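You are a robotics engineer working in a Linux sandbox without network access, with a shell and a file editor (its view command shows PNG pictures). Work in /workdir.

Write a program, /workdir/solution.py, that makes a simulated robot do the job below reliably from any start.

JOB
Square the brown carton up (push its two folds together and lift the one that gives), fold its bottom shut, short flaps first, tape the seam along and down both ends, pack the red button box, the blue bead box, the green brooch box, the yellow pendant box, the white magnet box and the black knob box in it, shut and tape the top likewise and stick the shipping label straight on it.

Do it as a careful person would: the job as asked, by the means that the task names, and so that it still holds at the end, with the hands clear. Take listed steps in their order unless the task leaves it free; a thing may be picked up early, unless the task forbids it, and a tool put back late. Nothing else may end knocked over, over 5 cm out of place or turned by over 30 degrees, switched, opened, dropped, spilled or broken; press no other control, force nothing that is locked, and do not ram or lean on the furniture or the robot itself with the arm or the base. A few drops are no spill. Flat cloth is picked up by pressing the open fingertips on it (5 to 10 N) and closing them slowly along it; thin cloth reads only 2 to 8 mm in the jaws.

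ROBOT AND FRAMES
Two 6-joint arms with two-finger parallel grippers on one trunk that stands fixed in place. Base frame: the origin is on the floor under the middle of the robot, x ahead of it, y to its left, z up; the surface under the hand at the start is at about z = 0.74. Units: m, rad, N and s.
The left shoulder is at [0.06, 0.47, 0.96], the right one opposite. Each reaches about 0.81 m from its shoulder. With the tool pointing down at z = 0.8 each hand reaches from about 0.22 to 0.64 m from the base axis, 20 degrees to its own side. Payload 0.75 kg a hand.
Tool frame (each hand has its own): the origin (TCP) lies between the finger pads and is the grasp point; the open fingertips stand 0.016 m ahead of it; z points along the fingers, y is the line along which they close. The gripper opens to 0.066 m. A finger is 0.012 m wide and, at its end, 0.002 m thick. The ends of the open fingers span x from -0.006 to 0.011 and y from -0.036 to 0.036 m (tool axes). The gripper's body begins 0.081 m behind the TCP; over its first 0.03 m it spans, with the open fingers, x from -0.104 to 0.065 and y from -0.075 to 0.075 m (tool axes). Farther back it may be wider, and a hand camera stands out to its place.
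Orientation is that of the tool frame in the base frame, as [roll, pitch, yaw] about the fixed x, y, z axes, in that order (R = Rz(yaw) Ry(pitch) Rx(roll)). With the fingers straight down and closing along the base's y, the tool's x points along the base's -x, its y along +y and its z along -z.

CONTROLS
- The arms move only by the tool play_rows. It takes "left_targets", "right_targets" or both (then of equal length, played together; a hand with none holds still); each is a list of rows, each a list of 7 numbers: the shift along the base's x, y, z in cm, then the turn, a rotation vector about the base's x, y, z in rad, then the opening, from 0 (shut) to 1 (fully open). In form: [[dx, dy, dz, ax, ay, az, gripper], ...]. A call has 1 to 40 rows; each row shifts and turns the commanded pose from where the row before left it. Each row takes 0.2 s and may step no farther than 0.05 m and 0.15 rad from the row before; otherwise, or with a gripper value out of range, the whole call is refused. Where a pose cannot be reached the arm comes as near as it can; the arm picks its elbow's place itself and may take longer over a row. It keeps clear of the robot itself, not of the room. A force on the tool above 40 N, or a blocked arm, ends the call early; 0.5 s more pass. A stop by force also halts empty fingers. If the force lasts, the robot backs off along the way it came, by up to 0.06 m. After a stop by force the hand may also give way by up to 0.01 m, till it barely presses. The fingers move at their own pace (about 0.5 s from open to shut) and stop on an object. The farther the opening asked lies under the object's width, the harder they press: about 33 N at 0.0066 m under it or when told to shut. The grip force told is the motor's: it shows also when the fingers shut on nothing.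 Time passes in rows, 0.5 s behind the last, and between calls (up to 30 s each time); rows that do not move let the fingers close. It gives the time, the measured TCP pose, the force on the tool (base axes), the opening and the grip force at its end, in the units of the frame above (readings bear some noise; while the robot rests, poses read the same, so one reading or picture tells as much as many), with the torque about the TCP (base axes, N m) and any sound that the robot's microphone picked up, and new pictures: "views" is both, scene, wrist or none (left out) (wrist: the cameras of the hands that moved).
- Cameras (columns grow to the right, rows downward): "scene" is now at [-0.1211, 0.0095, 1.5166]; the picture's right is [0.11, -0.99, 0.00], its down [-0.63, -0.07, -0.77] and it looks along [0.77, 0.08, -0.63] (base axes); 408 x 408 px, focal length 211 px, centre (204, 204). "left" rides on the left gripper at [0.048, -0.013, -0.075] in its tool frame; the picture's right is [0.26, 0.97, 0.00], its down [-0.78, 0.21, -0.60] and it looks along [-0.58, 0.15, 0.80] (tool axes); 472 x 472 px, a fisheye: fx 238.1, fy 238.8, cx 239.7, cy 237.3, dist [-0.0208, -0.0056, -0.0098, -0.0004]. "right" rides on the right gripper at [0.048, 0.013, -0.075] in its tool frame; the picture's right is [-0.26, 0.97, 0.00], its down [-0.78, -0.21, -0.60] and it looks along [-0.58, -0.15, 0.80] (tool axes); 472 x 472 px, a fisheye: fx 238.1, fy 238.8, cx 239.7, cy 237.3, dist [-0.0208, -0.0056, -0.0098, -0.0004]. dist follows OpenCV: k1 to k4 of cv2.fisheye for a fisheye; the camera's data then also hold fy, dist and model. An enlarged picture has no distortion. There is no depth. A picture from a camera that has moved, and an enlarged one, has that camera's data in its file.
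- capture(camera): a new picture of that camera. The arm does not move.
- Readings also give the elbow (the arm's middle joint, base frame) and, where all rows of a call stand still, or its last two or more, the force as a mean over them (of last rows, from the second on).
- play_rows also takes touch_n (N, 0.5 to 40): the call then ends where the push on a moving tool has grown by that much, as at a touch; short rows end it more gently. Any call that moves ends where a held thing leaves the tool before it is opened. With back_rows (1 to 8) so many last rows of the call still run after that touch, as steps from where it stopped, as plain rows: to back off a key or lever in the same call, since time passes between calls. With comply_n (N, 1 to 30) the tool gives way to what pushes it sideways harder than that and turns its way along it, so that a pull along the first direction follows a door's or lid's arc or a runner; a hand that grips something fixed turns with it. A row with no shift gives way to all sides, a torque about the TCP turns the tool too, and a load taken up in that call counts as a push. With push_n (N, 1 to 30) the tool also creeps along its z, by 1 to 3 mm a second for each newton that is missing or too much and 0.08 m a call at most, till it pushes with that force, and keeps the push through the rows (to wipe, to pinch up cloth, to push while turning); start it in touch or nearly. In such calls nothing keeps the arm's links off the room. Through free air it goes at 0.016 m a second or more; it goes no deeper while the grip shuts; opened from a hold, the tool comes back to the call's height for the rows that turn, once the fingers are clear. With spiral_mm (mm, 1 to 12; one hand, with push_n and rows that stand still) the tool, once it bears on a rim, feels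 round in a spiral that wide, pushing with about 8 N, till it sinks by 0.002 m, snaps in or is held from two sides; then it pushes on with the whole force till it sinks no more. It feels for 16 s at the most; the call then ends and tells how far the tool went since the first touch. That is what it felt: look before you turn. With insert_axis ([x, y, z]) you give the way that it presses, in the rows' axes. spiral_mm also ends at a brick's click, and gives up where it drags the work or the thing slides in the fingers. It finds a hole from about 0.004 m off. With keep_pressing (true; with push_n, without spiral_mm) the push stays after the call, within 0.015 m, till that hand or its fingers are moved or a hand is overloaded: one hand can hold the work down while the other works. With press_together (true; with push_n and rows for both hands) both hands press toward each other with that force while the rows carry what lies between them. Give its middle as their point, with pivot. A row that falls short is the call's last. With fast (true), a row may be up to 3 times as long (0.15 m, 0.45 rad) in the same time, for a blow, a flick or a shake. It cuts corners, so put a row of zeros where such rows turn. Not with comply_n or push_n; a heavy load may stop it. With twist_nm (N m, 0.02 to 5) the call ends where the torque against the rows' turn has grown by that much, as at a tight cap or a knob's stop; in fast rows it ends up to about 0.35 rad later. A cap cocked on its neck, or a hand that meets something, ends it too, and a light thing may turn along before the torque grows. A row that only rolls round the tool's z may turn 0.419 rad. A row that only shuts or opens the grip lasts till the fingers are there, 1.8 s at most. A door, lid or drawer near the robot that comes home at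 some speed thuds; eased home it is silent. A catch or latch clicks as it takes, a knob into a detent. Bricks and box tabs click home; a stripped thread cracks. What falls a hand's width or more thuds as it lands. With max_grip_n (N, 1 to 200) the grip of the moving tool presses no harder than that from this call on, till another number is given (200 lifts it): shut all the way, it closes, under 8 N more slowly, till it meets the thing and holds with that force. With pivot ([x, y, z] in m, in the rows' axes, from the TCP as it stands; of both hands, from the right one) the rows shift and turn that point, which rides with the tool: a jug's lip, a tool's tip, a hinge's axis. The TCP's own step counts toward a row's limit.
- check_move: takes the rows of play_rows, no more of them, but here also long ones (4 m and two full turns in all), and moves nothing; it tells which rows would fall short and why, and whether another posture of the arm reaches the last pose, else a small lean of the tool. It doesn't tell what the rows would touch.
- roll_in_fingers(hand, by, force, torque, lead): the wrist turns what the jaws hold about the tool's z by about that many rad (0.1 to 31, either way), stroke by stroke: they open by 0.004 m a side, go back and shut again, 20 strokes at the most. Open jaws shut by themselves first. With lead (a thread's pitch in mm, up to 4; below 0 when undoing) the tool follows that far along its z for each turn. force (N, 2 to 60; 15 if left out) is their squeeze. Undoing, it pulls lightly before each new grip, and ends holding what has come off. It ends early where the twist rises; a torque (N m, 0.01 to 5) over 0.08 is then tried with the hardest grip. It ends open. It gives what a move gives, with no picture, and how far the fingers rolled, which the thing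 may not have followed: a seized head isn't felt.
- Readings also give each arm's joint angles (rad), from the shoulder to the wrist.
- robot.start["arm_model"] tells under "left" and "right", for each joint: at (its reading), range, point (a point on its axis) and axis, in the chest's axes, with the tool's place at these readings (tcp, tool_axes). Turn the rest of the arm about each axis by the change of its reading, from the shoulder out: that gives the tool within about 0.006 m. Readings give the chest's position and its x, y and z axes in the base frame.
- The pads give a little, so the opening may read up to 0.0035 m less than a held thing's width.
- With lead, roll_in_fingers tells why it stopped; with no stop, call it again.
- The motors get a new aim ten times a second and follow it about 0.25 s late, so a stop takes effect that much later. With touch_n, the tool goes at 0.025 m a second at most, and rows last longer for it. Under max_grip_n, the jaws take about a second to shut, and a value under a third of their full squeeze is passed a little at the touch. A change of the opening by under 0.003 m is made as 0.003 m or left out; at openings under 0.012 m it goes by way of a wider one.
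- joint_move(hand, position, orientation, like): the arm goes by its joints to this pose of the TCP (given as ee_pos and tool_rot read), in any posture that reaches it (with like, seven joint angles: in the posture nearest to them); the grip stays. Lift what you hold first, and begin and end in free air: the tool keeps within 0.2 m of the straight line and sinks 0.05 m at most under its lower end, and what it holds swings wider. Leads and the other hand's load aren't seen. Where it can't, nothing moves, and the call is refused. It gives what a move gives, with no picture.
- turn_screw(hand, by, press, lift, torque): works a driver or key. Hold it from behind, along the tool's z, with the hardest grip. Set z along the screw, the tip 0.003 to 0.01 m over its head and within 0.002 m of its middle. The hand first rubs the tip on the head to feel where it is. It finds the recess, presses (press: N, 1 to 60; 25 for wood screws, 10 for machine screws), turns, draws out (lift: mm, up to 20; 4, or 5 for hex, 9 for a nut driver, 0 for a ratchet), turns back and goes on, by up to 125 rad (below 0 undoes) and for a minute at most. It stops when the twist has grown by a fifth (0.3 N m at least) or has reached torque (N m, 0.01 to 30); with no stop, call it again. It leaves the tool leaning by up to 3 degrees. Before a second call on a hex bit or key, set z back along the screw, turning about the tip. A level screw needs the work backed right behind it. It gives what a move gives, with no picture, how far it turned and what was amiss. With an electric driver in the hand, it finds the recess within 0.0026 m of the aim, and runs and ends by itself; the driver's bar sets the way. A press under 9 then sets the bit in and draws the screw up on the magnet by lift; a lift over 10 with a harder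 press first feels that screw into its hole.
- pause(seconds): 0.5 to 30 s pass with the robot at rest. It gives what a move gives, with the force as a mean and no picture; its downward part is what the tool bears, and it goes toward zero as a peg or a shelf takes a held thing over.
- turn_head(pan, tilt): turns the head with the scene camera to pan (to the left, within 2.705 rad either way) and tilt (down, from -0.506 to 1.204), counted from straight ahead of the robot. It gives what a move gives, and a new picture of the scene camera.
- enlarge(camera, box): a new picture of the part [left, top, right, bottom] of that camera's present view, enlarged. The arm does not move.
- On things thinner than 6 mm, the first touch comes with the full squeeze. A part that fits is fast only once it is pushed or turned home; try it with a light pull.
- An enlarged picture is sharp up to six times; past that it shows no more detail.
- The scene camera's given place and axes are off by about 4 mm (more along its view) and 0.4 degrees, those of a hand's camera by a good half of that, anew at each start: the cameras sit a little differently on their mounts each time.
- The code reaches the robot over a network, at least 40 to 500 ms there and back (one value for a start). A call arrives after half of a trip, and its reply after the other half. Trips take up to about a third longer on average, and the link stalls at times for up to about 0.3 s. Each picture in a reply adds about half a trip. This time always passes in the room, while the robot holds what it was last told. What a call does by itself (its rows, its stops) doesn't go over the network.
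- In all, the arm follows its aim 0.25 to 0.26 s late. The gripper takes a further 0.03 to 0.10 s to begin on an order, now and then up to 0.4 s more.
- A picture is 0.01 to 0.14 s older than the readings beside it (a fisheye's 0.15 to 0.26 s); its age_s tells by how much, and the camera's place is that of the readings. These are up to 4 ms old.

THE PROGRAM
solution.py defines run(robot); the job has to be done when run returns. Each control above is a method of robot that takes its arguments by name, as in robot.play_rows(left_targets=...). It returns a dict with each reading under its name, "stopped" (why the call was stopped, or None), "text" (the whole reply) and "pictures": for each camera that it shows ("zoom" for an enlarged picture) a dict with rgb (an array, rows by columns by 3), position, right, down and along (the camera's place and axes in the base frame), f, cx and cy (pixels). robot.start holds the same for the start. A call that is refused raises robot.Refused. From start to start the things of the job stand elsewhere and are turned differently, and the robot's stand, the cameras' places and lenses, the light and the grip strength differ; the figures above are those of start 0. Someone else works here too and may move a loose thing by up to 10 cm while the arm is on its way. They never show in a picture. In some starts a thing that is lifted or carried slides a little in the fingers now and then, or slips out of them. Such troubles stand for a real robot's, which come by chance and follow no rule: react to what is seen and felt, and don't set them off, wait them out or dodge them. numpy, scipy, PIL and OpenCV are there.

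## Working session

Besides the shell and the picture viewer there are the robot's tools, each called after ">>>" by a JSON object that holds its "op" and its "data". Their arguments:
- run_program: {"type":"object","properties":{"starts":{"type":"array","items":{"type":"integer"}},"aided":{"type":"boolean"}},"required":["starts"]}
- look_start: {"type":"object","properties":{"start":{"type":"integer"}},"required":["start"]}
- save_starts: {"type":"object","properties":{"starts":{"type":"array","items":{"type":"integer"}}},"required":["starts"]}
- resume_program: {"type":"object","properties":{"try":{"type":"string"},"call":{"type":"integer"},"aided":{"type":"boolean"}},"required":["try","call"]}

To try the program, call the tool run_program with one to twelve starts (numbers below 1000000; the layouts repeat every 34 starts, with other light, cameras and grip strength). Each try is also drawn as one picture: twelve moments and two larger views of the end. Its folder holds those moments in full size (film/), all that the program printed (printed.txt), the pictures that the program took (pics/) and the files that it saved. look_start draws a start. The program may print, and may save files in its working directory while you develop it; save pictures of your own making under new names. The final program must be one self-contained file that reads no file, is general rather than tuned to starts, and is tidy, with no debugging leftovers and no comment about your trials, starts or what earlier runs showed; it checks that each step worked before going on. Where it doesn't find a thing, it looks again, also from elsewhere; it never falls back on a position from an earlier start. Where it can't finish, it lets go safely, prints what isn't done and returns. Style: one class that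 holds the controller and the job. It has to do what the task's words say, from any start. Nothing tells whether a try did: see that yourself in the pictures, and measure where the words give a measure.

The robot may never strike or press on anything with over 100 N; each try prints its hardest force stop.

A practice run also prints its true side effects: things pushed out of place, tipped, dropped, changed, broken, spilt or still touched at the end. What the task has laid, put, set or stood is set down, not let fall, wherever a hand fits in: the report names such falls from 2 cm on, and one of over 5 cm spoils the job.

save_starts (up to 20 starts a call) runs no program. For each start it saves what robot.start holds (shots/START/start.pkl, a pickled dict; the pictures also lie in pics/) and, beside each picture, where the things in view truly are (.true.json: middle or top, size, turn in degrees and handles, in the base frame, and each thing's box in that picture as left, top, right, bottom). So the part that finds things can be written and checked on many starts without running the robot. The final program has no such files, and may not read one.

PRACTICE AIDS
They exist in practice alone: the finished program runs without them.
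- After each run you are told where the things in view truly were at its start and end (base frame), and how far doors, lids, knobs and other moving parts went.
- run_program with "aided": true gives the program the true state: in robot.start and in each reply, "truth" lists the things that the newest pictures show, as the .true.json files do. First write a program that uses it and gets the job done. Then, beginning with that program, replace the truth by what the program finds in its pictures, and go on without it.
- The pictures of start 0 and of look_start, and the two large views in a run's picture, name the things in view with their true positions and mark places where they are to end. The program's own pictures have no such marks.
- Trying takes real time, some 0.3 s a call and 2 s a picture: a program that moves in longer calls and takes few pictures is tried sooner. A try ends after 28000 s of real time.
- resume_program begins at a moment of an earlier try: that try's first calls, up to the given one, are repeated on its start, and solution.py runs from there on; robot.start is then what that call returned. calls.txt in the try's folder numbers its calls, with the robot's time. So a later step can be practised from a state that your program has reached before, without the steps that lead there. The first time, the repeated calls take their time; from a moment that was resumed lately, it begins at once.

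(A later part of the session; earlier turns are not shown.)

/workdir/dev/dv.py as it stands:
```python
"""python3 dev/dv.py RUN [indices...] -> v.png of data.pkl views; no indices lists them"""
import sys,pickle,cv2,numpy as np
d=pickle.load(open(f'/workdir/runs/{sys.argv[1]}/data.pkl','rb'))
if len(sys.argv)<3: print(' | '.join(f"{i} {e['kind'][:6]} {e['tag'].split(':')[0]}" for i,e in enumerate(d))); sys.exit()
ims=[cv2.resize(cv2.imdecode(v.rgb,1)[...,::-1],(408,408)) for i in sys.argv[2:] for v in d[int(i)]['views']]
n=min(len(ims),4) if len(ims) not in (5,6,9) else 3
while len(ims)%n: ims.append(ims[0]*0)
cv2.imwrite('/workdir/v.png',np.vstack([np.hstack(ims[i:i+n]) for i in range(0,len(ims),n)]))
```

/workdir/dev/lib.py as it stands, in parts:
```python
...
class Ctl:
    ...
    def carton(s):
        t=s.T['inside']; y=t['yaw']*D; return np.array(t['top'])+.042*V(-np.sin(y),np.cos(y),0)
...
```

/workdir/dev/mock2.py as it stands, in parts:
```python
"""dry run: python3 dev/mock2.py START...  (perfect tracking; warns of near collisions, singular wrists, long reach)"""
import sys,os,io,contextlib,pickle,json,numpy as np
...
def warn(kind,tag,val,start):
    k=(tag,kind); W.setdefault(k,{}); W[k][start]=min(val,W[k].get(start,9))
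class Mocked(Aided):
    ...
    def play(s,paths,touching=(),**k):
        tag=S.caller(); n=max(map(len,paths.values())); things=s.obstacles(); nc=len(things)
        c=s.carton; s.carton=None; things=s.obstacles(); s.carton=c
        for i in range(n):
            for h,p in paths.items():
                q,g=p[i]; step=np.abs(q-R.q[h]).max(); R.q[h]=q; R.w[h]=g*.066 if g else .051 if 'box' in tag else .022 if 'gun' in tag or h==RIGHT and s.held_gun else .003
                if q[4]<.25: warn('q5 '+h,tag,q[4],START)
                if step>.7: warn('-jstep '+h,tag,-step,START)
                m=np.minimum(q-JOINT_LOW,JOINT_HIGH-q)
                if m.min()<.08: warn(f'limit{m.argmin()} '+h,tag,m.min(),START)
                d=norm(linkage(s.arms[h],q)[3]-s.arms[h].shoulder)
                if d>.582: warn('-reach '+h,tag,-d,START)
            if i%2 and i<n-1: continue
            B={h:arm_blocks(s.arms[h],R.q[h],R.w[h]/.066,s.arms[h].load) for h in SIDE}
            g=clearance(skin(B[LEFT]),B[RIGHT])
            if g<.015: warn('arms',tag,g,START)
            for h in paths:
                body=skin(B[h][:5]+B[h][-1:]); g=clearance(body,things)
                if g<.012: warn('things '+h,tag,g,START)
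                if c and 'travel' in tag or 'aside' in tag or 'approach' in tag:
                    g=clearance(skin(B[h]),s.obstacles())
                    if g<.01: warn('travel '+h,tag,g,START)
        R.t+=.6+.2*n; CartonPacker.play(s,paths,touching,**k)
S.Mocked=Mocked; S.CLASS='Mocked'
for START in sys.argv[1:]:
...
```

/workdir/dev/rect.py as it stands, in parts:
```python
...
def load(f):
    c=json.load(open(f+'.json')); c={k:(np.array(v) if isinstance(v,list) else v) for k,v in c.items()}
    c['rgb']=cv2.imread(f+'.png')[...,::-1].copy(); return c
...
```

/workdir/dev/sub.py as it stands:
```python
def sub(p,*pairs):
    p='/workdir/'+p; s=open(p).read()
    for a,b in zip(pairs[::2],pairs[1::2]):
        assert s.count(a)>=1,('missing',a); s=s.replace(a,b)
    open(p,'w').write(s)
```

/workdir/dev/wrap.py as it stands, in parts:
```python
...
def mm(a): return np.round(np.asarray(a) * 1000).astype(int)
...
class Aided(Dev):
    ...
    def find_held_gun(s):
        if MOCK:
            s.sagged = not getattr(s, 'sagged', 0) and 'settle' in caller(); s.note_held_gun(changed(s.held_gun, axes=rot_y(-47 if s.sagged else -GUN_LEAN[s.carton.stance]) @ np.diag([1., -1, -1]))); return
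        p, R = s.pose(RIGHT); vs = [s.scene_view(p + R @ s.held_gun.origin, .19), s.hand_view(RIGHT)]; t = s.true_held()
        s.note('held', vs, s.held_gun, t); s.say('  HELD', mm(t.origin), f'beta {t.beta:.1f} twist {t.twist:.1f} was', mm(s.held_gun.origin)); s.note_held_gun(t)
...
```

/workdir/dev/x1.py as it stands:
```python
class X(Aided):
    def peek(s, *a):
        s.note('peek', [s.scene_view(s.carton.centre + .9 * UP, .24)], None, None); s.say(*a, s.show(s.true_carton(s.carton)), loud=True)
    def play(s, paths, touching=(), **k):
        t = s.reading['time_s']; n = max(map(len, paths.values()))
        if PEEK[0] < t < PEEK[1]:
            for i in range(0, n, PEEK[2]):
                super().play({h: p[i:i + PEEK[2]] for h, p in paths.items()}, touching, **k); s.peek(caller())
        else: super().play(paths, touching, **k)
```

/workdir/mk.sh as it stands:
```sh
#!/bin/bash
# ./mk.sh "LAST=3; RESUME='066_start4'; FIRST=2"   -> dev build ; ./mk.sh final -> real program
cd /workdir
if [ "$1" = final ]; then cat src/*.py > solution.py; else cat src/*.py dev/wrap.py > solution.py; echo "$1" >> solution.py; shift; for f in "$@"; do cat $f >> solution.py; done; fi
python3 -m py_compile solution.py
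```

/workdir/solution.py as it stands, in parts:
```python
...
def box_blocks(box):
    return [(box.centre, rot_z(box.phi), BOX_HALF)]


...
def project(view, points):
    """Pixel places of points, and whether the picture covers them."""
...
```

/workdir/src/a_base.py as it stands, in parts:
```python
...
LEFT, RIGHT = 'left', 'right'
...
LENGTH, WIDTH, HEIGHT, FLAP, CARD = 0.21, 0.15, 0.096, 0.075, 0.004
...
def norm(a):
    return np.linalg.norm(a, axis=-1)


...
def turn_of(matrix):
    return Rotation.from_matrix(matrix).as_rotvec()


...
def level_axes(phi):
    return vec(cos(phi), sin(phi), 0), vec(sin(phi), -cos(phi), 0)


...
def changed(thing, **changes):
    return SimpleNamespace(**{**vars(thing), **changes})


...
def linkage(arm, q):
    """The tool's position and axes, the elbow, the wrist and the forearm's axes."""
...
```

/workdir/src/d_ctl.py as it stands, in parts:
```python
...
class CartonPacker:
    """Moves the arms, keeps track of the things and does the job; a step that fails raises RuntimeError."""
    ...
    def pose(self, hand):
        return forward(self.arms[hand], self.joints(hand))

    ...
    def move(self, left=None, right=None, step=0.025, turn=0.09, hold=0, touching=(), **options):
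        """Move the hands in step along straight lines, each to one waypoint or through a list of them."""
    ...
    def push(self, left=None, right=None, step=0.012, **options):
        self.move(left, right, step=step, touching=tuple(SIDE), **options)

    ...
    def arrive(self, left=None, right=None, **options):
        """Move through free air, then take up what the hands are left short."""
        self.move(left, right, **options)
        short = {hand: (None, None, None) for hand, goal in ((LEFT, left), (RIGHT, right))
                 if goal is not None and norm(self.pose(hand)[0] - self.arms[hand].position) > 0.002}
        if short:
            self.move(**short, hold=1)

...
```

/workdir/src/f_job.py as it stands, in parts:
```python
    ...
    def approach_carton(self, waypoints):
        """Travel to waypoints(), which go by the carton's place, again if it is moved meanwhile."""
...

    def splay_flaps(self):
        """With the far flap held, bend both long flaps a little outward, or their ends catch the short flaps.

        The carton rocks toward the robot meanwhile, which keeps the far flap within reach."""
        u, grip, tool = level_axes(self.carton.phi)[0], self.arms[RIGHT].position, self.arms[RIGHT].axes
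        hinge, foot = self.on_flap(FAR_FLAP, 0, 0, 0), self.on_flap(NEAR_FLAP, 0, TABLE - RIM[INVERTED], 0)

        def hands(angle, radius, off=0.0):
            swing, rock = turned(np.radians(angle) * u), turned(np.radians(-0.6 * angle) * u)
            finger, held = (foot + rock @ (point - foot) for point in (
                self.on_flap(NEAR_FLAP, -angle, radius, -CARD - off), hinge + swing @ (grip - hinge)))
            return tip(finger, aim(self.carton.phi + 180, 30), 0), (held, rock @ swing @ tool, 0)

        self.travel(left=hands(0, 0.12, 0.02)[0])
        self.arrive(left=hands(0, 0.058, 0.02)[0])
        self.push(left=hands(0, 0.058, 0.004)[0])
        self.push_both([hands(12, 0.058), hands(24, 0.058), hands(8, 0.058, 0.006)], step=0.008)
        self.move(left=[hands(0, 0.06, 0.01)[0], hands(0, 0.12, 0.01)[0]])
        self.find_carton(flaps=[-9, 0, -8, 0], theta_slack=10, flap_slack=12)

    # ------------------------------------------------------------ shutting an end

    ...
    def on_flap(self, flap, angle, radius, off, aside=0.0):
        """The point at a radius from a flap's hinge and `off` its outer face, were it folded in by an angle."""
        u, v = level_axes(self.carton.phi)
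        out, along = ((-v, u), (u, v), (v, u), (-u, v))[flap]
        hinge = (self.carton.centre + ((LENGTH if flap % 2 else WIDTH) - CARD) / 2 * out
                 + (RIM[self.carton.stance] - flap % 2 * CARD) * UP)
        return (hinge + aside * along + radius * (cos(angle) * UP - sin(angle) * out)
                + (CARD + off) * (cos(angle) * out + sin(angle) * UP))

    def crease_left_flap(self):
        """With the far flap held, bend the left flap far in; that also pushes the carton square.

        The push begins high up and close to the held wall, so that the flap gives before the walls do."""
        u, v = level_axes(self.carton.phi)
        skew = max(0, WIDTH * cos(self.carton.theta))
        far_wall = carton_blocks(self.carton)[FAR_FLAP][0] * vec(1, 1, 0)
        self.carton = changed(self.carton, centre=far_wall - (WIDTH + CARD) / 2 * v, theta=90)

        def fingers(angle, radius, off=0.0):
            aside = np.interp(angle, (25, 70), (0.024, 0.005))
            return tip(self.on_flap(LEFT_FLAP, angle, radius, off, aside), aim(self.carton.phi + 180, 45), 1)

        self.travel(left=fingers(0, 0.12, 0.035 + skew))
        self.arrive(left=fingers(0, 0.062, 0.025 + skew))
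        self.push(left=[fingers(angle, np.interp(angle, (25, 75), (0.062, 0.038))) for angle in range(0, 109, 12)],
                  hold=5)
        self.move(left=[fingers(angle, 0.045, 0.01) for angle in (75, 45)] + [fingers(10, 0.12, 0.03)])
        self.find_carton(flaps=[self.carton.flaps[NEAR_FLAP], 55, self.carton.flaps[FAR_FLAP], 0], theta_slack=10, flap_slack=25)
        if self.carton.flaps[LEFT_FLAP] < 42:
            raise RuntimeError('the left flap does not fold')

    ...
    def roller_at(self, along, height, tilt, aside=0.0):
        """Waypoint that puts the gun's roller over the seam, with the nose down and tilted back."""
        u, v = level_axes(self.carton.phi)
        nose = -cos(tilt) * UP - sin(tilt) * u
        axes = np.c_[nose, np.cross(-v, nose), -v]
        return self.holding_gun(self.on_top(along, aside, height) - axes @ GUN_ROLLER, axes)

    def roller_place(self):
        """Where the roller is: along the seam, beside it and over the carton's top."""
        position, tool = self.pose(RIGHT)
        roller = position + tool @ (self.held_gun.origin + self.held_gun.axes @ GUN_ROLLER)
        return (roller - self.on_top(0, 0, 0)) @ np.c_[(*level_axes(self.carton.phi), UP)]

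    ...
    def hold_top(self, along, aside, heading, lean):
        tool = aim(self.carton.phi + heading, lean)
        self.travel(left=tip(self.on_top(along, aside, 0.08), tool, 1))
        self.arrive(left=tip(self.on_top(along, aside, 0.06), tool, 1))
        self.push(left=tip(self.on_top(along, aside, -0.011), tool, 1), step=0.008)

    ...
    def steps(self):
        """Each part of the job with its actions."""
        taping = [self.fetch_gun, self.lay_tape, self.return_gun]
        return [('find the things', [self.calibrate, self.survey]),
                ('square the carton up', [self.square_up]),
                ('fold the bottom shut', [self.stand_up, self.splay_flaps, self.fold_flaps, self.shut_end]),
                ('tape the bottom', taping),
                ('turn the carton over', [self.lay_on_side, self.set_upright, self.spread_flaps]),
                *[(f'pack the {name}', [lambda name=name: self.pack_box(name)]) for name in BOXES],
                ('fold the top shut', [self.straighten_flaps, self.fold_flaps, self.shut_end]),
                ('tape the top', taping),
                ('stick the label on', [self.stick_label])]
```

```bash
cd /workdir && grep -B3 -A1 "blocked" runs/050_start4/printed.txt runs/062_start4/printed.txt -h | cut -c1-220 | head -20; awk '$2>265 && $2<272' runs/075_start6/calls.txt; cat > dev/x2.py <<'E'
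class X(Aided):
    def gap(s):
        a = s.arms[RIGHT]; R = Rotation.from_euler('xyz', s.reading['right_tool_rot']).as_matrix(); d = s.lastc[0] - s.reading['right_ee_pos']
        return f"{mm(d)} {mm(norm(d))} r{norm(turn_of(s.lastc[1] @ R.T)):.2f} roller{mm(s.roller_place())}"
    def next_row(s, arm, q, opening):
        r = CartonPacker.next_row(arm, q, opening)
        if arm.side < 0: s.lastc = arm.command
        return r
    def lay_tape(s):
        s.approach_carton(lambda: (None, s.roller_at(-0.15, 0.03, -8, -0.07)))
        s.find_held_gun(); s.hold_top(0.07, 0, 180, 30); s.carton = changed(s.carton, flaps=[90] * 4)
        s.move(right=s.roller_at(-0.15, -0.045, -8)); print('down', s.gap())
        s.move(right=s.roller_at(-0.15, 0.02, -8, .03), step=.006, hold=8); print('up', s.gap())
        for name, route, step in (('single', [[(a, -.045, -8)] for a in (-.12, -.11, -.1, -.094, -.088, -.082, -.076, -.07)], .006),
                                  ('again', [[(-.088, -.045, -8)]], .006), ('fast', [[(-.088, -.045, -8)]], .02), ('slow', [[(-.088, -.045, -8)]], .003)):
            s.move(right=s.roller_at(-0.14, -0.07, -8)); s.arrive(right=s.roller_at(-0.138, -0.045, -8))
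            try:
                for r in route: s.push(right=[s.roller_at(*p) for p in r], step=step); print(name, r[-1][0], s.gap())
            except RuntimeError as e: print(name, r, str(e)[:60], s.gap()); t = s.reading['text']
        print(t[:400])
E
./mk.sh "LAST=9; RESUME='075_start6'; FIRST=8; CLASS='X'" dev/x2.py
```

```text
t172 r[ 589   -6 1035] e[  1   5 -14] r1.4 F[-13  -8  -8] w21.8/33
t174 r[ 592  -10 1035] e[  4   1 -14] r1.2 F[21 14 -4] w21.8/33
t175 r[ 579    0 1016] e[ 13  -5 -33] r3.0 F[ 3  2 -1] w21.8/32
   STOP ['stopped in row 5 (right hand): the arm was blocked; the commanded pose is now the measured']
      dq [0. 0. 0. 0. 0. 0.] T [-0.06, 0.0, 0.08]
--
t476 r[403 -89 850] e[1 2 6] r1.1 F[2 0 7] w25.9/0
    C[0.466, -0.058, 0.79] yaw-108.0 tilt90 btf=-17 bw=90 fbf=90 ftf=-36 ltf=2 rbf=90 rtf=94 rw=90
t478 l[348  61 886] e[21 -1 37] r47.0 F[ 2 -3  5] w8.1/33
   STOP ['stopped in row 7 (left hand): the arm was blocked; the commanded pose is now the measured ']
    C[0.462, -0.068, 0.79] yaw-114.0 tilt85 btf=-17 bw=90 ftf=-36 in[0.389, -0.035, 0.754] -114.0 ltf=1 rbf=90 rtf=100 rw=90
t488 r[463 -77 909] e[ 47 -17  58] r8.0 F[-1 -1  0] w0.0/0
   STOP ['stopped in row 18 (right hand): the force on the tool passed its limit at 42 N (the readin']
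    C[0.441, -0.08, 0.79] yaw-118.0 tilt86 bbf=90 btf=-17 bw=90 ftf=2 in[0.371, -0.043, 0.753] -118.0 lbf=90 ltf=2 lw=90 rtf=53 rw=90
    [] stopped in row 7 (left hand): the arm was blocked; the commanded pose is now the measured one
    C[0.439, -0.104, 0.79] yaw-133.0 tilt90 btf=-25 bw=90 ftf=-8 in[0.383, -0.052, 0.748] -133.0 lbf=90 ltf=-1 lw=90 rtf=52
141 265.8 s play_rows
142 268.3 s play_rows
143 268.4 s enlarge
144 268.7 s capture
145 270.3 s play_rows
146 270.4 s enlarge
147 270.6 s enlarge
148 270.9 s capture
```

>>> {"op": "resume_program", "data": {"try": "075_start6", "call": 144, "aided": true}}

```text
start 6: the program ran to its end; ended at 287 s after 12 calls; force stops 1, the hardest at 45 N; side effects: tape gun is still touched; carton back bottom is still touched; carton front bottom is still touched; picture: runs/076_start6/film.png
truly, at the start (base frame, m): brown carton middle [0.447, 0.056, 0.742], turned -103.0 degrees; red button box middle [0.396, 0.338, 0.769], turned -82.0 degrees; brown carton inside top [0.406, 0.065, 0.818], turned -103.0 degrees; blue bead box middle [0.404, 0.244, 0.769], turned -89.0 degrees; green brooch box middle [0.485, 0.346, 0.769], turned -84.0 degrees; yellow pendant box middle [0.494, 0.252, 0.769], turned -82.0 degrees; white magnet box middle [0.575, 0.354, 0.769], turned -89.0 degrees; black knob box middle [0.583, 0.26, 0.769], turned -84.0 degrees; shipping label middle [0.483, -0.435, 0.827], turned -91.0 degrees; brown carton back bottom flap middle [0.329, -0.071, 0.751], turned to 0.0 degrees (shut 90.0, open 0.0); brown carton back wall middle [0.413, -0.09, 0.751], turned to 178.0 degrees (shut 90.0, open 0.0); order board middle [0.489, 0.299, 0.746], turned -85.0 degrees; brown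 carton front bottom flap middle [0.363, 0.075, 0.742], turned to 0.0 degrees (shut 90.0, open 0.0); brown carton left bottom flap middle [0.374, 0.104, 0.748], turned to 0.0 degrees (shut 90.0, open 0.0); brown carton back top flap middle [0.497, -0.11, 0.751], turned to 0.0 degrees (shut 90.0, open 0.0); brown carton left wall middle [0.454, 0.085, 0.748], turned to 2.0 degrees (shut 90.0, open 0.0)
truly, at the end (base frame, m): brown carton middle [0.377, -0.028, 0.864], turned -28.0 degrees; red button box middle [0.396, 0.338, 0.769], turned -82.0 degrees; brown carton inside top [0.412, 0.04, 0.906], turned -28.0 degrees; blue bead box middle [0.404, 0.244, 0.769], turned -89.0 degrees; green brooch box middle [0.485, 0.346, 0.769], turned -84.0 degrees; yellow pendant box middle [0.494, 0.252, 0.769], turned -82.0 degrees; white magnet box middle [0.575, 0.354, 0.769], turned -89.0 degrees; black knob box middle [0.583, 0.26, 0.769], turned -84.0 degrees; shipping label middle [0.483, -0.435, 0.827], turned -91.0 degrees; brown carton left bottom flap middle [0.353, 0.071, 0.908], turned to 89.7 degrees (shut 90.0, open 0.0); red tape gun middle [0.619, -0.039, 0.991], turned 176.0 degrees; brown carton left wall middle [0.319, 0.089, 0.864], turned to 88.6 degrees (shut 90.0, open 0.0); brown carton front bottom flap middle [0.394, 0.006, 0.913], turned to 88.1 degrees (shut 90.0, open 0.0); brown carton back bottom flap middle [0.433, 0.073, 0.912], turned to 89.7 degrees (shut 90.0, open 0.0); brown carton back wall middle [0.451, 0.107, 0.864], turned to 91.4 degrees (shut 90.0, open 0.0); brown carton right bottom flap middle [0.475, 0.008, 0.908], turned to 89.7 degrees (shut 90.0, open 0.0)
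truly, parts that move: brown carton back bottom flap turns from 90 (shut) to 0 (open) degrees: 0 at the start, -9.9 to 90.3 on the way, 89.7 at the end; brown carton back wall turns from 90 (shut) to 0 (open) degrees: 178 at the start, 45 to 178 on the way, 91.4 at the end; brown carton front bottom flap turns from 90 (shut) to 0 (open) degrees: 0 at the start, -5 to 88.9 on the way, 88.1 at the end; brown carton left bottom flap turns from 90 (shut) to 0 (open) degrees: 0 at the start, 0 to 109.4 on the way, 89.7 at the end; brown carton back top flap turns from 90 (shut) to 0 (open) degrees: 0 at the start, -3.8 to 1.7 on the way, -0.3 at the end; brown carton left wall turns from 90 (shut) to 0 (open) degrees: 2 at the start, 2 to 135 on the way, 88.6 at the end; brown carton left top flap turns from 90 (shut) to 0 (open) degrees: 0 at the start, 0 to 0 on the way, 0 at the end; brown carton front top flap turns from 90 (shut) to 0 (open) degrees: 0 at the start, -8 to 4.5 on the way, 1.1 at the end
down [ 8  5 19] 21 r0.04 roller[-145   -2  -43]
up [-3  2 20] 20 r0.04 roller[-153   30   19]
t287 STOP lay_tape:1415/move stopped in row 3 (right hand): the force on the tool passed its limit at 45 N (the readings are from after the stop); the commanded pose is now the me
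t287 FAILED 8 RuntimeError('stopped in row 3 (right hand): the force on the tool passed its limit at 45 N (the readings are from after the stop); the commanded pose is now the measured one') ['lay_tape:1415', 'move:526', 'play:1288', 'play:483'] inv [413  40] phi152 th89 f[46 88 51 88] tilt[1 1 1] age17
```

```bash
cd /workdir && cat > dev/x2.py <<'E'
class X(Aided):
    truec = None
    def gap(s):
        d = s.lastc[0] - s.reading['right_ee_pos']; t = d if s.truec is None else s.truec - s.reading['right_ee_pos']
        return f"{mm(d)} true{mm(t)} {mm(norm(t))} roller{mm(s.roller_place())} {'rip' if 'rip' in s.reading['text'].replace('grip','') else ''}"
    def next_row(s, arm, q, opening):
        r = CartonPacker.next_row(arm, q, opening)
        if arm.side < 0:
            s.lastc = arm.command
            if s.truec is not None: s.truec = s.truec + np.array(r[:3]) / 100
        return r
    def lay_tape(s):
        s.approach_carton(lambda: (None, s.roller_at(-0.15, 0.03, -8, -0.07)))
        s.find_held_gun(); s.hold_top(0.07, 0, 180, 30); s.carton = changed(s.carton, flaps=[90] * 4); t = ''
        for name, route, step in (('first', [[(-.07, -.045, -8)]], .006), ('single', [[(a, -.045, -8)] for a in (-.12, -.11, -.1, -.094, -.088, -.082, -.076, -.07)], .006),
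                                  ('again', [[(-.088, -.045, -8)]], .006), ('fast', [[(-.088, -.045, -8)]], .02), ('slow', [[(-.088, -.045, -8)]], .003), ('tilt', [[(-.088, -.045, 0)]], .006)):
            for i in range(2):
                with suppress(RuntimeError): s.arrive(right=s.roller_at(-0.133, -0.045, -8), step=.01)
            print('  at', s.gap())
            try:
                for r in route: s.push(right=[s.roller_at(*p) for p in r], step=step); print(name, r[-1][0], s.gap())
            except RuntimeError as e:
                print(name, r, str(e)[:60], s.gap()); t = s.reading['text']; s.truec = np.array(s.reading['right_ee_pos'])
        print(t[:300])
E
./mk.sh "LAST=9; RESUME='075_start6'; FIRST=8; CLASS='X'" dev/x2.py
```

```text
(no output)
```

>>> {"op": "resume_program", "data": {"try": "075_start6", "call": 144, "aided": true}}

```text
start 6: the program ran to its end; ended at 321 s after 36 calls; force stops 0; side effects: tape gun is still touched; carton back bottom is still touched; carton front bottom is still touched; picture: runs/077_start6/film.png
truly, at the start (base frame, m): brown carton middle [0.447, 0.056, 0.742], turned -103.0 degrees; red button box middle [0.396, 0.338, 0.769], turned -82.0 degrees; brown carton inside top [0.406, 0.065, 0.818], turned -103.0 degrees; blue bead box middle [0.404, 0.244, 0.769], turned -89.0 degrees; green brooch box middle [0.485, 0.346, 0.769], turned -84.0 degrees; yellow pendant box middle [0.494, 0.252, 0.769], turned -82.0 degrees; white magnet box middle [0.575, 0.354, 0.769], turned -89.0 degrees; black knob box middle [0.583, 0.26, 0.769], turned -84.0 degrees; shipping label middle [0.483, -0.435, 0.827], turned -91.0 degrees; brown carton back bottom flap middle [0.329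, -0.071, 0.751], turned to 0.0 degrees (shut 90.0, open 0.0); brown carton back wall middle [0.413, -0.09, 0.751], turned to 178.0 degrees (shut 90.0, open 0.0); order board middle [0.489, 0.299, 0.746], turned -85.0 degrees; brown carton front bottom flap middle [0.363, 0.075, 0.742], turned to 0.0 degrees (shut 90.0, open 0.0); brown carton left bottom flap middle [0.374, 0.104, 0.748], turned to 0.0 degrees (shut 90.0, open 0.0); brown carton back top flap middle [0.497, -0.11, 0.751], turned to 0.0 degrees (shut 90.0, open 0.0); brown carton left wall middle [0.454, 0.085, 0.748], turned to 2.0 degrees (shut 90.0, open 0.0)
truly, at the end (base frame, m): brown carton middle [0.377, -0.027, 0.864], turned -28.0 degrees; red button box middle [0.396, 0.338, 0.769], turned -82.0 degrees; brown carton inside top [0.412, 0.041, 0.906], turned -28.0 degrees; blue bead box middle [0.404, 0.244, 0.769], turned -89.0 degrees; yellow pendant box middle [0.494, 0.252, 0.769], turned -82.0 degrees; white magnet box middle [0.575, 0.354, 0.769], turned -89.0 degrees; black knob box middle [0.583, 0.26, 0.769], turned -84.0 degrees; shipping label middle [0.483, -0.435, 0.827], turned -91.0 degrees; brown carton left bottom flap middle [0.353, 0.071, 0.908], turned to 89.6 degrees (shut 90.0, open 0.0); red tape gun middle [0.574, -0.045, 0.941], turned 113.0 degrees; brown carton left wall middle [0.319, 0.09, 0.864], turned to 88.6 degrees (shut 90.0, open 0.0); brown carton front bottom flap middle [0.394, 0.007, 0.914], turned to 87.2 degrees (shut 90.0, open 0.0); brown carton back bottom flap middle [0.433, 0.074, 0.913], turned to 88.7 degrees (shut 90.0, open 0.0); brown carton right bottom flap middle [0.475, 0.009, 0.908], turned to 89.6 degrees (shut 90.0, open 0.0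); brown carton back wall middle [0.451, 0.107, 0.864], turned to 91.4 degrees (shut 90.0, open 0.0); brown carton right wall middle [0.509, -0.009, 0.864], turned to 88.6 degrees (shut 90.0, open 0.0)
truly, parts that move: brown carton back bottom flap turns from 90 (shut) to 0 (open) degrees: 0 at the start, 0 to 90.2 on the way, 88.7 at the end; brown carton back wall turns from 90 (shut) to 0 (open) degrees: 178 at the start, 91.2 to 178 on the way, 91.4 at the end; brown carton front bottom flap turns from 90 (shut) to 0 (open) degrees: 0 at the start, 0 to 88.9 on the way, 87.2 at the end; brown carton left bottom flap turns from 90 (shut) to 0 (open) degrees: 0 at the start, 0 to 89.9 on the way, 89.6 at the end; brown carton back top flap turns from 90 (shut) to 0 (open) degrees: 0 at the start, 0 to 0 on the way, 0 at the end; brown carton left wall turns from 90 (shut) to 0 (open) degrees: 2 at the start, 2 to 88.8 on the way, 88.6 at the end; brown carton right bottom flap turns from 90 (shut) to 0 (open) degrees: 87.9 at the start, 87.9 to 89.9 on the way, 89.6 at the end; brown carton right wall turns from 90 (shut) to 0 (open) degrees: 88.8 at the start, 88.6 to 88.8 on the way, 88.6 at the end
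  at [-1  0 48] true[-1  0 48] 48 roller[-133   -1  -40] 
first -0.07 [-17  13  42] true[-17  13  42] 47 roller[-98  -4 -48] rip
  at [-5 -2 53] true[-5 -2 53] 53 roller[-132   -1  -53] 
t294 STOP lay_tape:1420/push stopped in row 3 (right hand): the arm was blocked; the commanded pose is now the measured one
single [(-0.12, -0.045, -8)] stopped in row 3 (right hand): the arm was blocked; the comm [-9  1 72] true[-9  1 72] 73 roller[-123   -7  -71] 
  at [-4 -1 45] true[-7 -6 25] 26 roller[-135   -1  -45] 
again -0.088 [-15  11  41] true[-19   8  21] 29 roller[-114   -4  -47] 
  at [ 1  0 23] true[-4 -2  0] 4 roller[-130   -1  -49] 
t306 STOP lay_tape:1420/push stopped in row 3 (right hand): the arm was blocked; the commanded pose is now the measured one
fast [(-0.088, -0.045, -8)] stopped in row 3 (right hand): the arm was blocked; the comm [-24  15 105] true[-27  12  86] 91 roller[-116  -20 -107] 
  at [-2 -4 51] true[-6 -6 22] 24 roller[-130    0  -50] 
slow -0.088 [-15  11  45] true[-19   7  21] 29 roller[-112   -3  -50] 
  at [3 0 9] true[  0  -3 -11] 11 roller[-134    0  -44] 
t321 STOP lay_tape:1420/push stopped in row 8 (right hand): the arm was blocked; the commanded pose is now the measured one
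tilt [(-0.088, -0.045, 0)] stopped in row 8 (right hand): the arm was blocked; the comm [-47  19 102] true[-50  16  81] 96 roller[-123  -12 -102] 
time_s: 320.6
left_ee_pos: [0.3507, 0.0756, 0.9319]
left_tool_rot: [3.115, 0.551, 2.627]
left_ft_force: [-2.0, 1.2, 4.3]
left_ft_torque: [-0.09, -0.02, -0.01]
left_grip_width: 0.0658
left_grasp_force: 0.1
left_joint angles: [1.054, 0.248, 0.0, 1.787, -0.473, 0.691, 0.85]
left_elbow: [0.1248, 0.3559,
t321 END inv [413  40] phi152 th89 f[46 88 51 88] tilt[1 1 1] age50 real 107
```

```bash
cd /workdir
python3 - <<'E'
import sys; sys.path.insert(0,'dev')
from sub import sub
sub('dev/mock2.py',"                if d>.582:","""                r=norm((linkage(s.arms[h],q)[3]-s.arms[h].shoulder)[:2])
                if s.arms[h].laden and r>.47: warn('-laden r',tag,-r,START)
                if d>.582:""","S.Mocked=Mocked;","exec(os.environ.get('SET',''),vars(S))\nS.Mocked=Mocked;")
E
./mk.sh "LAST=99"; for h in 150 140 130; do (SET="TAPING_HEADING=$h" timeout 550 python3 dev/mock2.py 0 13 2>&1 | grep -vE "park|settle_gun.*arms|things right" | cut -c1-150 > /tmp/m$h.txt &) ; done; sleep 100; for h in 150 140 130; do echo == $h; cat /tmp/m$h.txt; done
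```

```text
== 150
0 664 s 382 calls 90 pics; 13 678 s 390 calls 93 pics; 
lay_tape:1039/arrive -laden r 0:-0.513 13:-0.493 (2)
lay_tape:1040/roll -laden r 0:-0.510 13:-0.490 (2)
lay_tape:1041/roll -laden r 0:-0.490 13:-0.471 (2)
lay_tape:1042/move -laden r 0:-0.493 13:-0.474 (2)
lay_tape:1043/roll -laden r 0:-0.493 13:-0.474 (2)
lay_tape:1045/roll q5 right 13:0.142 0:0.176 (2)
lay_tape:1046/move -laden r 0:-0.524 13:-0.511 (2)
hold_top:1022/push arms 13:0.010 0:0.010 (2)
lay_tape:1050/arrive -laden r 0:-0.536 13:-0.524 (2)
lay_tape:1050/arrive arms 13:0.014 0:0.014 (2)
lay_tape:1051/roll -laden r 0:-0.533 13:-0.521 (2)
lay_tape:1051/roll arms 13:0.011 0:0.011 (2)
lay_tape:1052/roll -laden r 0:-0.515 13:-0.502 (2)
lay_tape:1052/roll arms 13:0.010 0:0.010 (2)
lay_tape:1054/move -laden r 0:-0.544 13:-0.533 (2)
lay_tape:1046/move q5 right 13:0.196 0:0.230 (2)
== 140
FAILED 8 RuntimeError('the right hand cannot reach [0.19 0.22 1.04]') ['lay_tape:1054', 'move:523']
0 236 s 151 calls 43 pics; 13 675 s 390 calls 93 pics; 
lay_tape:1043/roll q5 right 13:0.212 0:0.243 (2)
lay_tape:1045/roll q5 right 13:0.105 0:0.174 (2)
lay_tape:1046/move -laden r 13:-0.572 0:-0.568 (2)
lay_tape:1046/move -reach right 0:-0.588 (1)
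hold_top:1022/push arms 13:0.010 0:0.010 (2)
lay_tape:1050/arrive -laden r 13:-0.588 0:-0.583 (2)
lay_tape:1050/arrive -reach right 0:-0.602 13:-0.595 (2)
lay_tape:1050/arrive arms 13:0.014 0:0.014 (2)
lay_tape:1051/roll -laden r 13:-0.584 0:-0.579 (2)
lay_tape:1051/roll -reach right 0:-0.591 13:-0.587 (2)
lay_tape:1051/roll arms 0:0.011 13:0.011 (2)
lay_tape:1052/roll -laden r 13:-0.561 0:-0.557 (2)
lay_tape:1052/roll arms 0:0.010 13:0.010 (2)
lay_tape:1054/move -laden r 13:-0.598 (1)
lay_tape:1054/move -reach right 13:-0.603 (1)
lay_tape:1054/move limit1 right 13:0.070 (1)
== 130
FAILED 8 RuntimeError('the right hand cannot reach [0.29 0.18 1.1 ]') ['lay_tape:1046', 'move:523']
FAILED 8 RuntimeError('the right hand cannot reach [0.24 0.2  1.06]') ['lay_tape:1046', 'move:523']
0 223 s 143 calls 42 pics; 13 223 s 144 calls 43 pics; 
lay_tape:1039/arrive q5 right 13:0.172 0:0.180 (2)
lay_tape:1040/roll q5 right 13:0.074 0:0.098 (2)
lay_tape:1041/roll q5 right 13:0.090 0:0.114 (2)
lay_tape:1043/roll q5 right 13:0.122 0:0.146 (2)
lay_tape:1045/roll q5 right 13:0.147 0:0.165 (2)
```

```bash
cd /workdir && for r in 0 6 13 18 19; do echo $r $(python3 -c "
import pickle,sys; sys.path.insert(0,'.'); import solution
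s=pickle.load(open('runs/075_start$r/state5.pkl','rb')); print(s['spot'].round(3), s['packing_spot'].round(3))"); grep -E "LOOK (shift_carton|crease_long_flaps|splay|crease_left|fold_fl)[a-z_]*:[0-9]+/(shift|crease|splay|fold)" runs/075_start$r/log.txt | sed 's/  */ /g; s/:[0-9]*\/[a-z_]*//; s/tilt/t/; s/age0//' | cut -c1-110; done
```

```text
0 [0.4 0.033 0. ] [0.365 0.05 0. ]
t178 LOOK splay_flaps inv [384 32] phi90 th83 f[-1 0 -6 0] t[ 5 1 11]  off [-14 -1]
t191 LOOK crease_left_flap inv [386 21] phi90 th90 f[-1 58 -4 0] t[1 2 7]  off [ 2 -2]
t232 LOOK fold_flaps inv [380 20] phi86 th91 f[21 88 49 86] t[1 1 1]  off [-7 -1]
t245 LOOK shift_carton inv [402 30] phi152 th89 f[21 85 46 88] t[1 1 1]  off [ 2 -3]
t261 LOOK crease_long_flaps inv [406 37] phi153 th89 f[48 88 51 87] t[1 1 1]  off [4 6]
t382 LOOK shift_carton inv [401 31] phi92 th89 f[90 90 90 90] t[1 1 0]  off [ 1 -2]
t604 LOOK crease_left_flap upr [362 47] phi89 th91 f[-13 56 0 0] t[1 1 1]  off [-1 -1]
t645 LOOK fold_flaps upr [360 46] phi86 th91 f[18 88 48 86] t[1 1 1]  off [-2 0]
t658 LOOK shift_carton upr [404 28] phi151 th91 f[18 88 48 86] t[1 1 1]  off [ 4 -5]
t674 LOOK crease_long_flaps upr [408 34] phi152 th91 f[42 88 52 87] t[1 1 1]  off [4 6]
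6 [0.398 0.02 0. ] [0.365 0.05 0. ]
t162 LOOK splay_flaps inv [384 21] phi91 th81 f[-1 0 -9 0] t[ 8 1 16]  off [-13 0]
t172 LOOK crease_left_flap inv [385 7] phi90 th90 f[-1 58 -5 0] t[ 2 5 14]  off [ 2 -3]
t212 LOOK fold_flaps inv [383 8] phi87 th91 f[21 88 49 86] t[1 1 1]  off [-2 2]
t226 LOOK shift_carton inv [404 24] phi152 th89 f[21 85 47 88] t[1 0 1]  off [6 4]
t241 LOOK crease_long_flaps inv [413 40] phi152 th89 f[46 88 51 88] t[1 1 1]  off [ 9 16]
13 [0.385 0.02 0. ] [0.365 0.05 0. ]
t159 LOOK splay_flaps inv [374 18] phi90 th82 f[-1 0 -7 0] t[ 5 1 11]  off [-15 0]
t170 LOOK crease_left_flap inv [376 4] phi89 th91 f[-1 58 -5 0] t[1 2 8]  off [ 2 -3]
t208 LOOK fold_flaps inv [375 1] phi83 th91 f[21 88 45 85] t[1 1 1]  off [-1 -3]
t221 LOOK shift_carton inv [388 19] phi152 th89 f[21 85 42 87] t[1 1 1]  off [ 3 -1]
t235 LOOK crease_long_flaps inv [393 25] phi153 th89 f[48 87 50 88] t[1 0 1]  off [5 6]
t334 LOOK shift_carton inv [390 19] phi93 th90 f[90 90 90 90] t[0 1 0]  off [ 5 -1]
t537 LOOK crease_left_flap upr [369 47] phi89 th90 f[-12 55 -4 0] t[1 1 1]  off [-1 -1]
t577 LOOK fold_flaps upr [375 47] phi85 th91 f[21 87 44 85] t[1 1 1]  off [5 0]
t590 LOOK shift_carton upr [391 18] phi151 th91 f[21 87 43 85] t[1 1 1]  off [ 6 -2]
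t605 LOOK crease_long_flaps upr [394 23] phi154 th91 f[47 88 50 87] t[1 1 1]  off [3 6]
t708 LOOK shift_carton upr [418 15] phi152 th91 f[90 90 90 90] t[1 1 1]  off [ 3 -5]
18 [0.385 0.01 0. ] [0.365 0.028 0. ]
t169 LOOK splay_flaps inv [379 5] phi90 th83 f[-1 0 -9 0] t[ 9 1 17]  off [-13 0]
t181 LOOK crease_left_flap inv [378 -5] phi90 th88 f[-1 59 -5 0] t[ 2 4 12]  off [ 0 -1]
t222 LOOK fold_flaps inv [381 -1] phi86 th91 f[22 88 48 86] t[1 1 1]  off [2 3]
t236 LOOK shift_carton inv [393 7] phi152 th89 f[22 85 46 88] t[1 1 1]  off [ 8 -3]
t252 LOOK crease_long_flaps inv [402 19] phi155 th89 f[48 88 51 88] t[1 1 1]  off [ 9 12]
t358 LOOK shift_carton inv [395 8] phi93 th89 f[90 90 90 90] t[1 1 0]  off [10 -2]
19 [0.385 0.02 0. ] [0.365 0.05 0. ]
t181 LOOK splay_flaps inv [367 18] phi90 th82 f[-1 0 -6 0] t[4 1 9]  off [-17 0]
t194 LOOK crease_left_flap inv [369 4] phi90 th91 f[-1 60 -4 0] t[1 1 6]  off [ 2 -3]
t236 LOOK fold_flaps inv [362 3] phi83 th91 f[20 88 48 86] t[1 1 1]  off [-7 -1]
t250 LOOK shift_carton inv [385 18] phi151 th89 f[21 85 46 88] t[1 1 1]  off [ 0 -2]
t267 LOOK crease_long_flaps inv [388 24] phi151 th89 f[48 88 51 87] t[1 1 1]  off [3 6]
t393 LOOK shift_carton inv [387 19] phi93 th89 f[90 90 90 90] t[1 1 0]  off [ 2 -1]
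t626 LOOK crease_left_flap upr [358 46] phi88 th91 f[-13 60 0 0] t[0 1 1]  off [ 0 -1]
t671 LOOK fold_flaps upr [359 46] phi84 th91 f[18 88 49 85] t[1 1 1]  off [ 1 -1]
t686 LOOK shift_carton upr [385 15] phi150 th91 f[18 88 48 86] t[1 1 1]  off [ 0 -5]
t702 LOOK crease_long_flaps upr [387 18] phi151 th91 f[47 88 52 87] t[1 1 1]  off [2 3]
t824 LOOK shift_carton upr [414 15] phi152 th91 f[90 90 90 90] t[1 1 1]  off [-1 -5]
```

```bash
cd /workdir && awk '$2>179 && $2<185' runs/075_start15/calls.txt; ./mk.sh "LAST=6; RESUME='075_start15'; FIRST=5; CLASS='X'; PEEK=(185.5,187,3)" dev/x1.py; ls runs/075_start15/film | head -20
```

```text
86 179.6 s play_rows
87 181.5 s play_rows
88 181.8 s enlarge
89 183.8 s play_rows
00_0s.png
01_7s.png
02_20s.png
03_38s.png
04_51s.png
05_65s.png
06_100s.png
07_116s.png
08_132s.png
09_165s.png
10_184s.png
11_196s.png
```

>>> {"op": "resume_program", "data": {"try": "075_start15", "call": 88, "aided": true}}

```text
start 15: the program ran to its end; ended at 206 s after 22 calls; force stops 0; side effects: carton back bottom is still touched; picture: runs/078_start15/film.png
truly, at the start (base frame, m): brown carton middle [0.42, 0.195, 0.742], turned -104.0 degrees; red button box middle [0.373, 0.4, 0.769], turned 2.0 degrees; brown carton inside top [0.379, 0.206, 0.818], turned -104.0 degrees; blue bead box middle [0.467, 0.4, 0.769], turned -5.0 degrees; green brooch box middle [0.373, 0.49, 0.769], turned 0.0 degrees; yellow pendant box middle [0.467, 0.49, 0.769], turned 2.0 degrees; white magnet box middle [0.374, 0.58, 0.769], turned -5.0 degrees; black knob box middle [0.468, 0.58, 0.769], turned 0.0 degrees; shipping label middle [0.479, -0.375, 0.827], turned -88.0 degrees; brown carton back bottom flap middle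 [0.299, 0.071, 0.751], turned to 0.0 degrees (shut 90.0, open 0.0); brown carton back wall middle [0.383, 0.05, 0.751], turned to 178.0 degrees (shut 90.0, open 0.0); brown carton back top flap middle [0.467, 0.029, 0.751], turned to 0.0 degrees (shut 90.0, open 0.0); brown carton front bottom flap middle [0.336, 0.217, 0.742], turned to 0.0 degrees (shut 90.0, open 0.0); brown carton left bottom flap middle [0.348, 0.245, 0.748], turned to 0.0 degrees (shut 90.0, open 0.0); order board middle [0.42, 0.49, 0.746], turned -1.0 degrees; brown carton left wall middle [0.428, 0.224, 0.748], turned to 2.0 degrees (shut 90.0, open 0.0)
truly, at the end (base frame, m): brown carton middle [0.295, -0.009, 0.87], turned -91.0 degrees; red button box middle [0.373, 0.4, 0.769], turned 2.0 degrees; brown carton inside top [0.372, -0.013, 0.912], turned -91.0 degrees; blue bead box middle [0.467, 0.4, 0.769], turned -5.0 degrees; green brooch box middle [0.373, 0.49, 0.769], turned 0.0 degrees; yellow pendant box middle [0.467, 0.49, 0.769], turned 2.0 degrees; white magnet box middle [0.374, 0.58, 0.769], turned -5.0 degrees; black knob box middle [0.468, 0.58, 0.769], turned 0.0 degrees; shipping label middle [0.479, -0.375, 0.827], turned -88.0 degrees; brown carton back bottom flap middle [0.449, 0.01, 0.957], turned to -3.5 degrees (shut 90.0, open 0.0); brown carton left bottom flap middle [0.372, 0.104, 0.96], turned to 1.5 degrees (shut 90.0, open 0.0); brown carton back wall middle [0.446, 0.015, 0.871], turned to 79.8 degrees (shut 90.0, open 0.0); brown carton right bottom flap middle [0.369, -0.109, 0.946], turned to -0.0 degrees (shut 90.0, open 0.0); brown carton right wall middle [0.369, -0.103, 0.864], turned to 100.2 degrees (shut 90.0, open 0.0); brown carton front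 bottom flap middle [0.293, -0.014, 0.956], turned to -2.7 degrees (shut 90.0, open 0.0); brown carton left wall middle [0.372, 0.11, 0.877], turned to 100.2 degrees (shut 90.0, open 0.0)
truly, parts that move: brown carton back bottom flap turns from 90 (shut) to 0 (open) degrees: 0 at the start, -8.4 to 0.4 on the way, -3.5 at the end; brown carton back wall turns from 90 (shut) to 0 (open) degrees: 178 at the start, 45 to 178 on the way, 79.8 at the end; brown carton back top flap turns from 90 (shut) to 0 (open) degrees: 0 at the start, 0 to 1.4 on the way, 1.4 at the end; brown carton front bottom flap turns from 90 (shut) to 0 (open) degrees: 0 at the start, -9.4 to 0.2 on the way, -2.7 at the end; brown carton left bottom flap turns from 90 (shut) to 0 (open) degrees: 0 at the start, 0 to 14.4 on the way, 1.5 at the end; brown carton left wall turns from 90 (shut) to 0 (open) degrees: 2 at the start, 2 to 135 on the way, 100.2 at the end; brown carton left top flap turns from 90 (shut) to 0 (open) degrees: 0 at the start, 0 to 0 on the way, 0 at the end; brown carton front top flap turns from 90 (shut) to 0 (open) degrees: 0 at the start, 0 to 2.5 on the way, 0.9 at the end
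t188 crease_left_flap:841/push inv [367  18] phi90 th85 f[-3  2 -7  0] tilt[3 1 9] age0
t190 crease_left_flap:841/push inv [370   4] phi90 th94 f[-3 11 -6  0] tilt[2 1 9] age0
t192 crease_left_flap:841/push inv [379 -26] phi90 th116 f[-3 11 -6  0] tilt[2 1 8] age0
t194 crease_left_flap:841/push inv [383 -29] phi88 th117 f[-3 14 -5  0] tilt[2 1 7] age0
t196 crease_left_flap:841/push inv [385 -30] phi87 th119 f[-3  6 -5  0] tilt[3 1 7] age0
t198 crease_left_flap:841/push inv [389 -32] phi86 th119 f[-3  2 -3  0] tilt[2 2 5] age0
t200 crease_left_flap:841/push inv [389 -32] phi86 th119 f[-3  2 -3  0] tilt[2 2 4] age0
t202 crease_left_flap:841/push inv [389 -32] phi86 th119 f[-3  2 -3  0] tilt[2 2 4] age0
t205 FAILED 5 RuntimeError('the left flap does not fold') ['fold_flaps:854', 'crease_left_flap:846'] inv [371   0] phi89 th100 f[-3  2 -4  0] tilt[ 1  4 15] age0
```

```bash
cd /workdir && python3 dev/dv.py 078_start15 0 1 2
```

```text
(no output)
```

View /workdir/v.png

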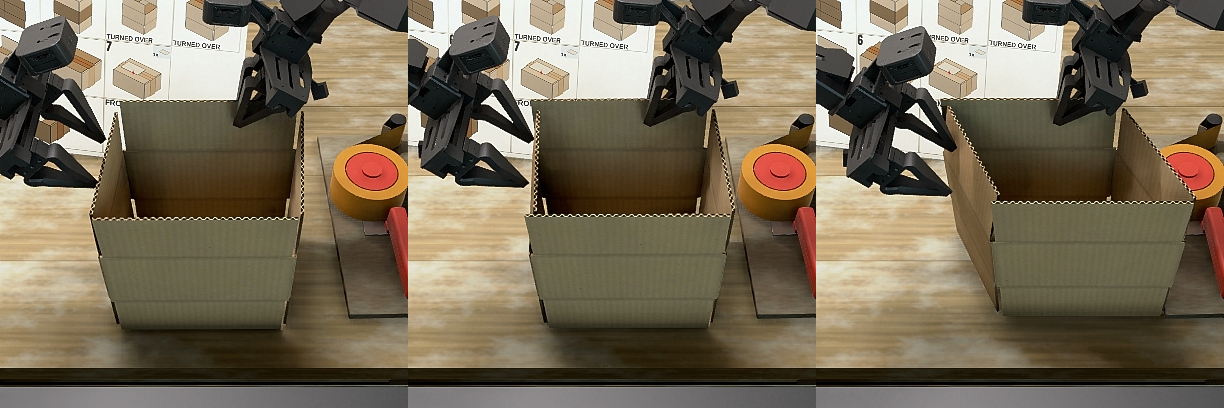

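```bash
cd /workdir && python3 - <<'E'
import sys,re; sys.path.insert(0,'dev')
from sub import sub
s=open('src/f_job.py').read()
a=s.index('    def splay_flaps'); b=s.index('    # ------------------------------------------------------------ shutting an end')
open('src/f_job.py','w').write(s[:a]+s[b:])
sub('src/f_job.py',"self.stand_up, self.splay_flaps, ","self.stand_up, ",
'''        self.carton = changed(self.carton, centre=far_wall - (WIDTH + CARD) / 2 * v, theta=90)

        def fingers(angle, radius, off=0.0):
            aside = np.interp(angle, (25, 70), (0.024, 0.005))
''','''        self.carton = changed(self.carton, centre=far_wall - (WIDTH + CARD) / 2 * v, theta=90)
        held = (self.pose(RIGHT)[0] - self.carton.centre) @ v

        def fingers(angle, radius, off=0.0):
            aside = np.interp(angle, (15, 55), (held - 0.049, 0.008))
''',"np.interp(angle, (25, 75), (0.062, 0.038))) for angle in range(0, 109, 12)],\n                  hold=5)",
"np.interp(angle, (65, 90, 108), (0.062, 0.044, 0.038)))\n                        for angle in range(0, 109, 12)], hold=5)",
"u, v = level_axes(self.carton.phi)\n        skew","v = level_axes(self.carton.phi)[1]\n        skew")
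E
awk '$2>166 && $2<171' runs/075_start15/calls.txt; ./mk.sh "LAST=5; RESUME='075_start15'; FIRST=4; CLASS='X'; PEEK=(171.5,174,3)" dev/x1.py
```

```text
79 166.5 s play_rows
80 167.6 s play_rows
81 167.9 s enlarge
82 170.6 s play_rows
```

```bash
cd /workdir && cat runs/075_start*/marks.txt | cut -c1-120; ./mk.sh "LAST=5; RESUME='075_start15'; FIRST=4"; python3 - <<'E'
import pickle,sys; sys.path.insert(0,'/workdir')
from solution import *
ims=[]
for r,names in (('075_start18',['red button box']),('075_start19',['red button box','black knob box']),('075_start13',['white magnet box'])):
    d=pickle.load(open(f'/workdir/runs/{r}/data.pkl','rb'))
    for e in d:
        if e['kind'] in names:
            v=e['views'][1]; v.rgb=cv2.imdecode(v.rgb,1); im=v.rgb[...,::-1].copy()
            c,a,h=box_blocks(e['truth'])[0]; P=c+(np.array([[1,1,1],[1,-1,1],[-1,-1,1],[-1,1,1]])*h)@a.T
            cv2.polylines(im,[project(v,P)[0].round().astype(np.int32)],True,(0,255,0),1); ims.append(im[60:360,90:390])
cv2.imwrite('v.png',np.hstack(ims))
E
```

```text
t0 MARKS [101  83  57  48 112  42  78 101] [85 51 80 23 75 36 53 69]
t0 MARKS [129  66 104  93 127  52  77 114] [75 30 39 20 94 46 34 51]
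t0 MARKS [70 73 41 52 73 38 58 88] [90 58 36 25 87 27 39 67]
t0 MARKS [148  82  63  73 120  67  86 123] [ 77  29  57  67 113  65  40  75]
t0 MARKS [122  76  79  64 100  51  86 120] [104  60  40  20  99  43  40  65]
t0 MARKS [136  92  58  66 141  65  76 134] [79 51 62 54 87 73 36 64]
```

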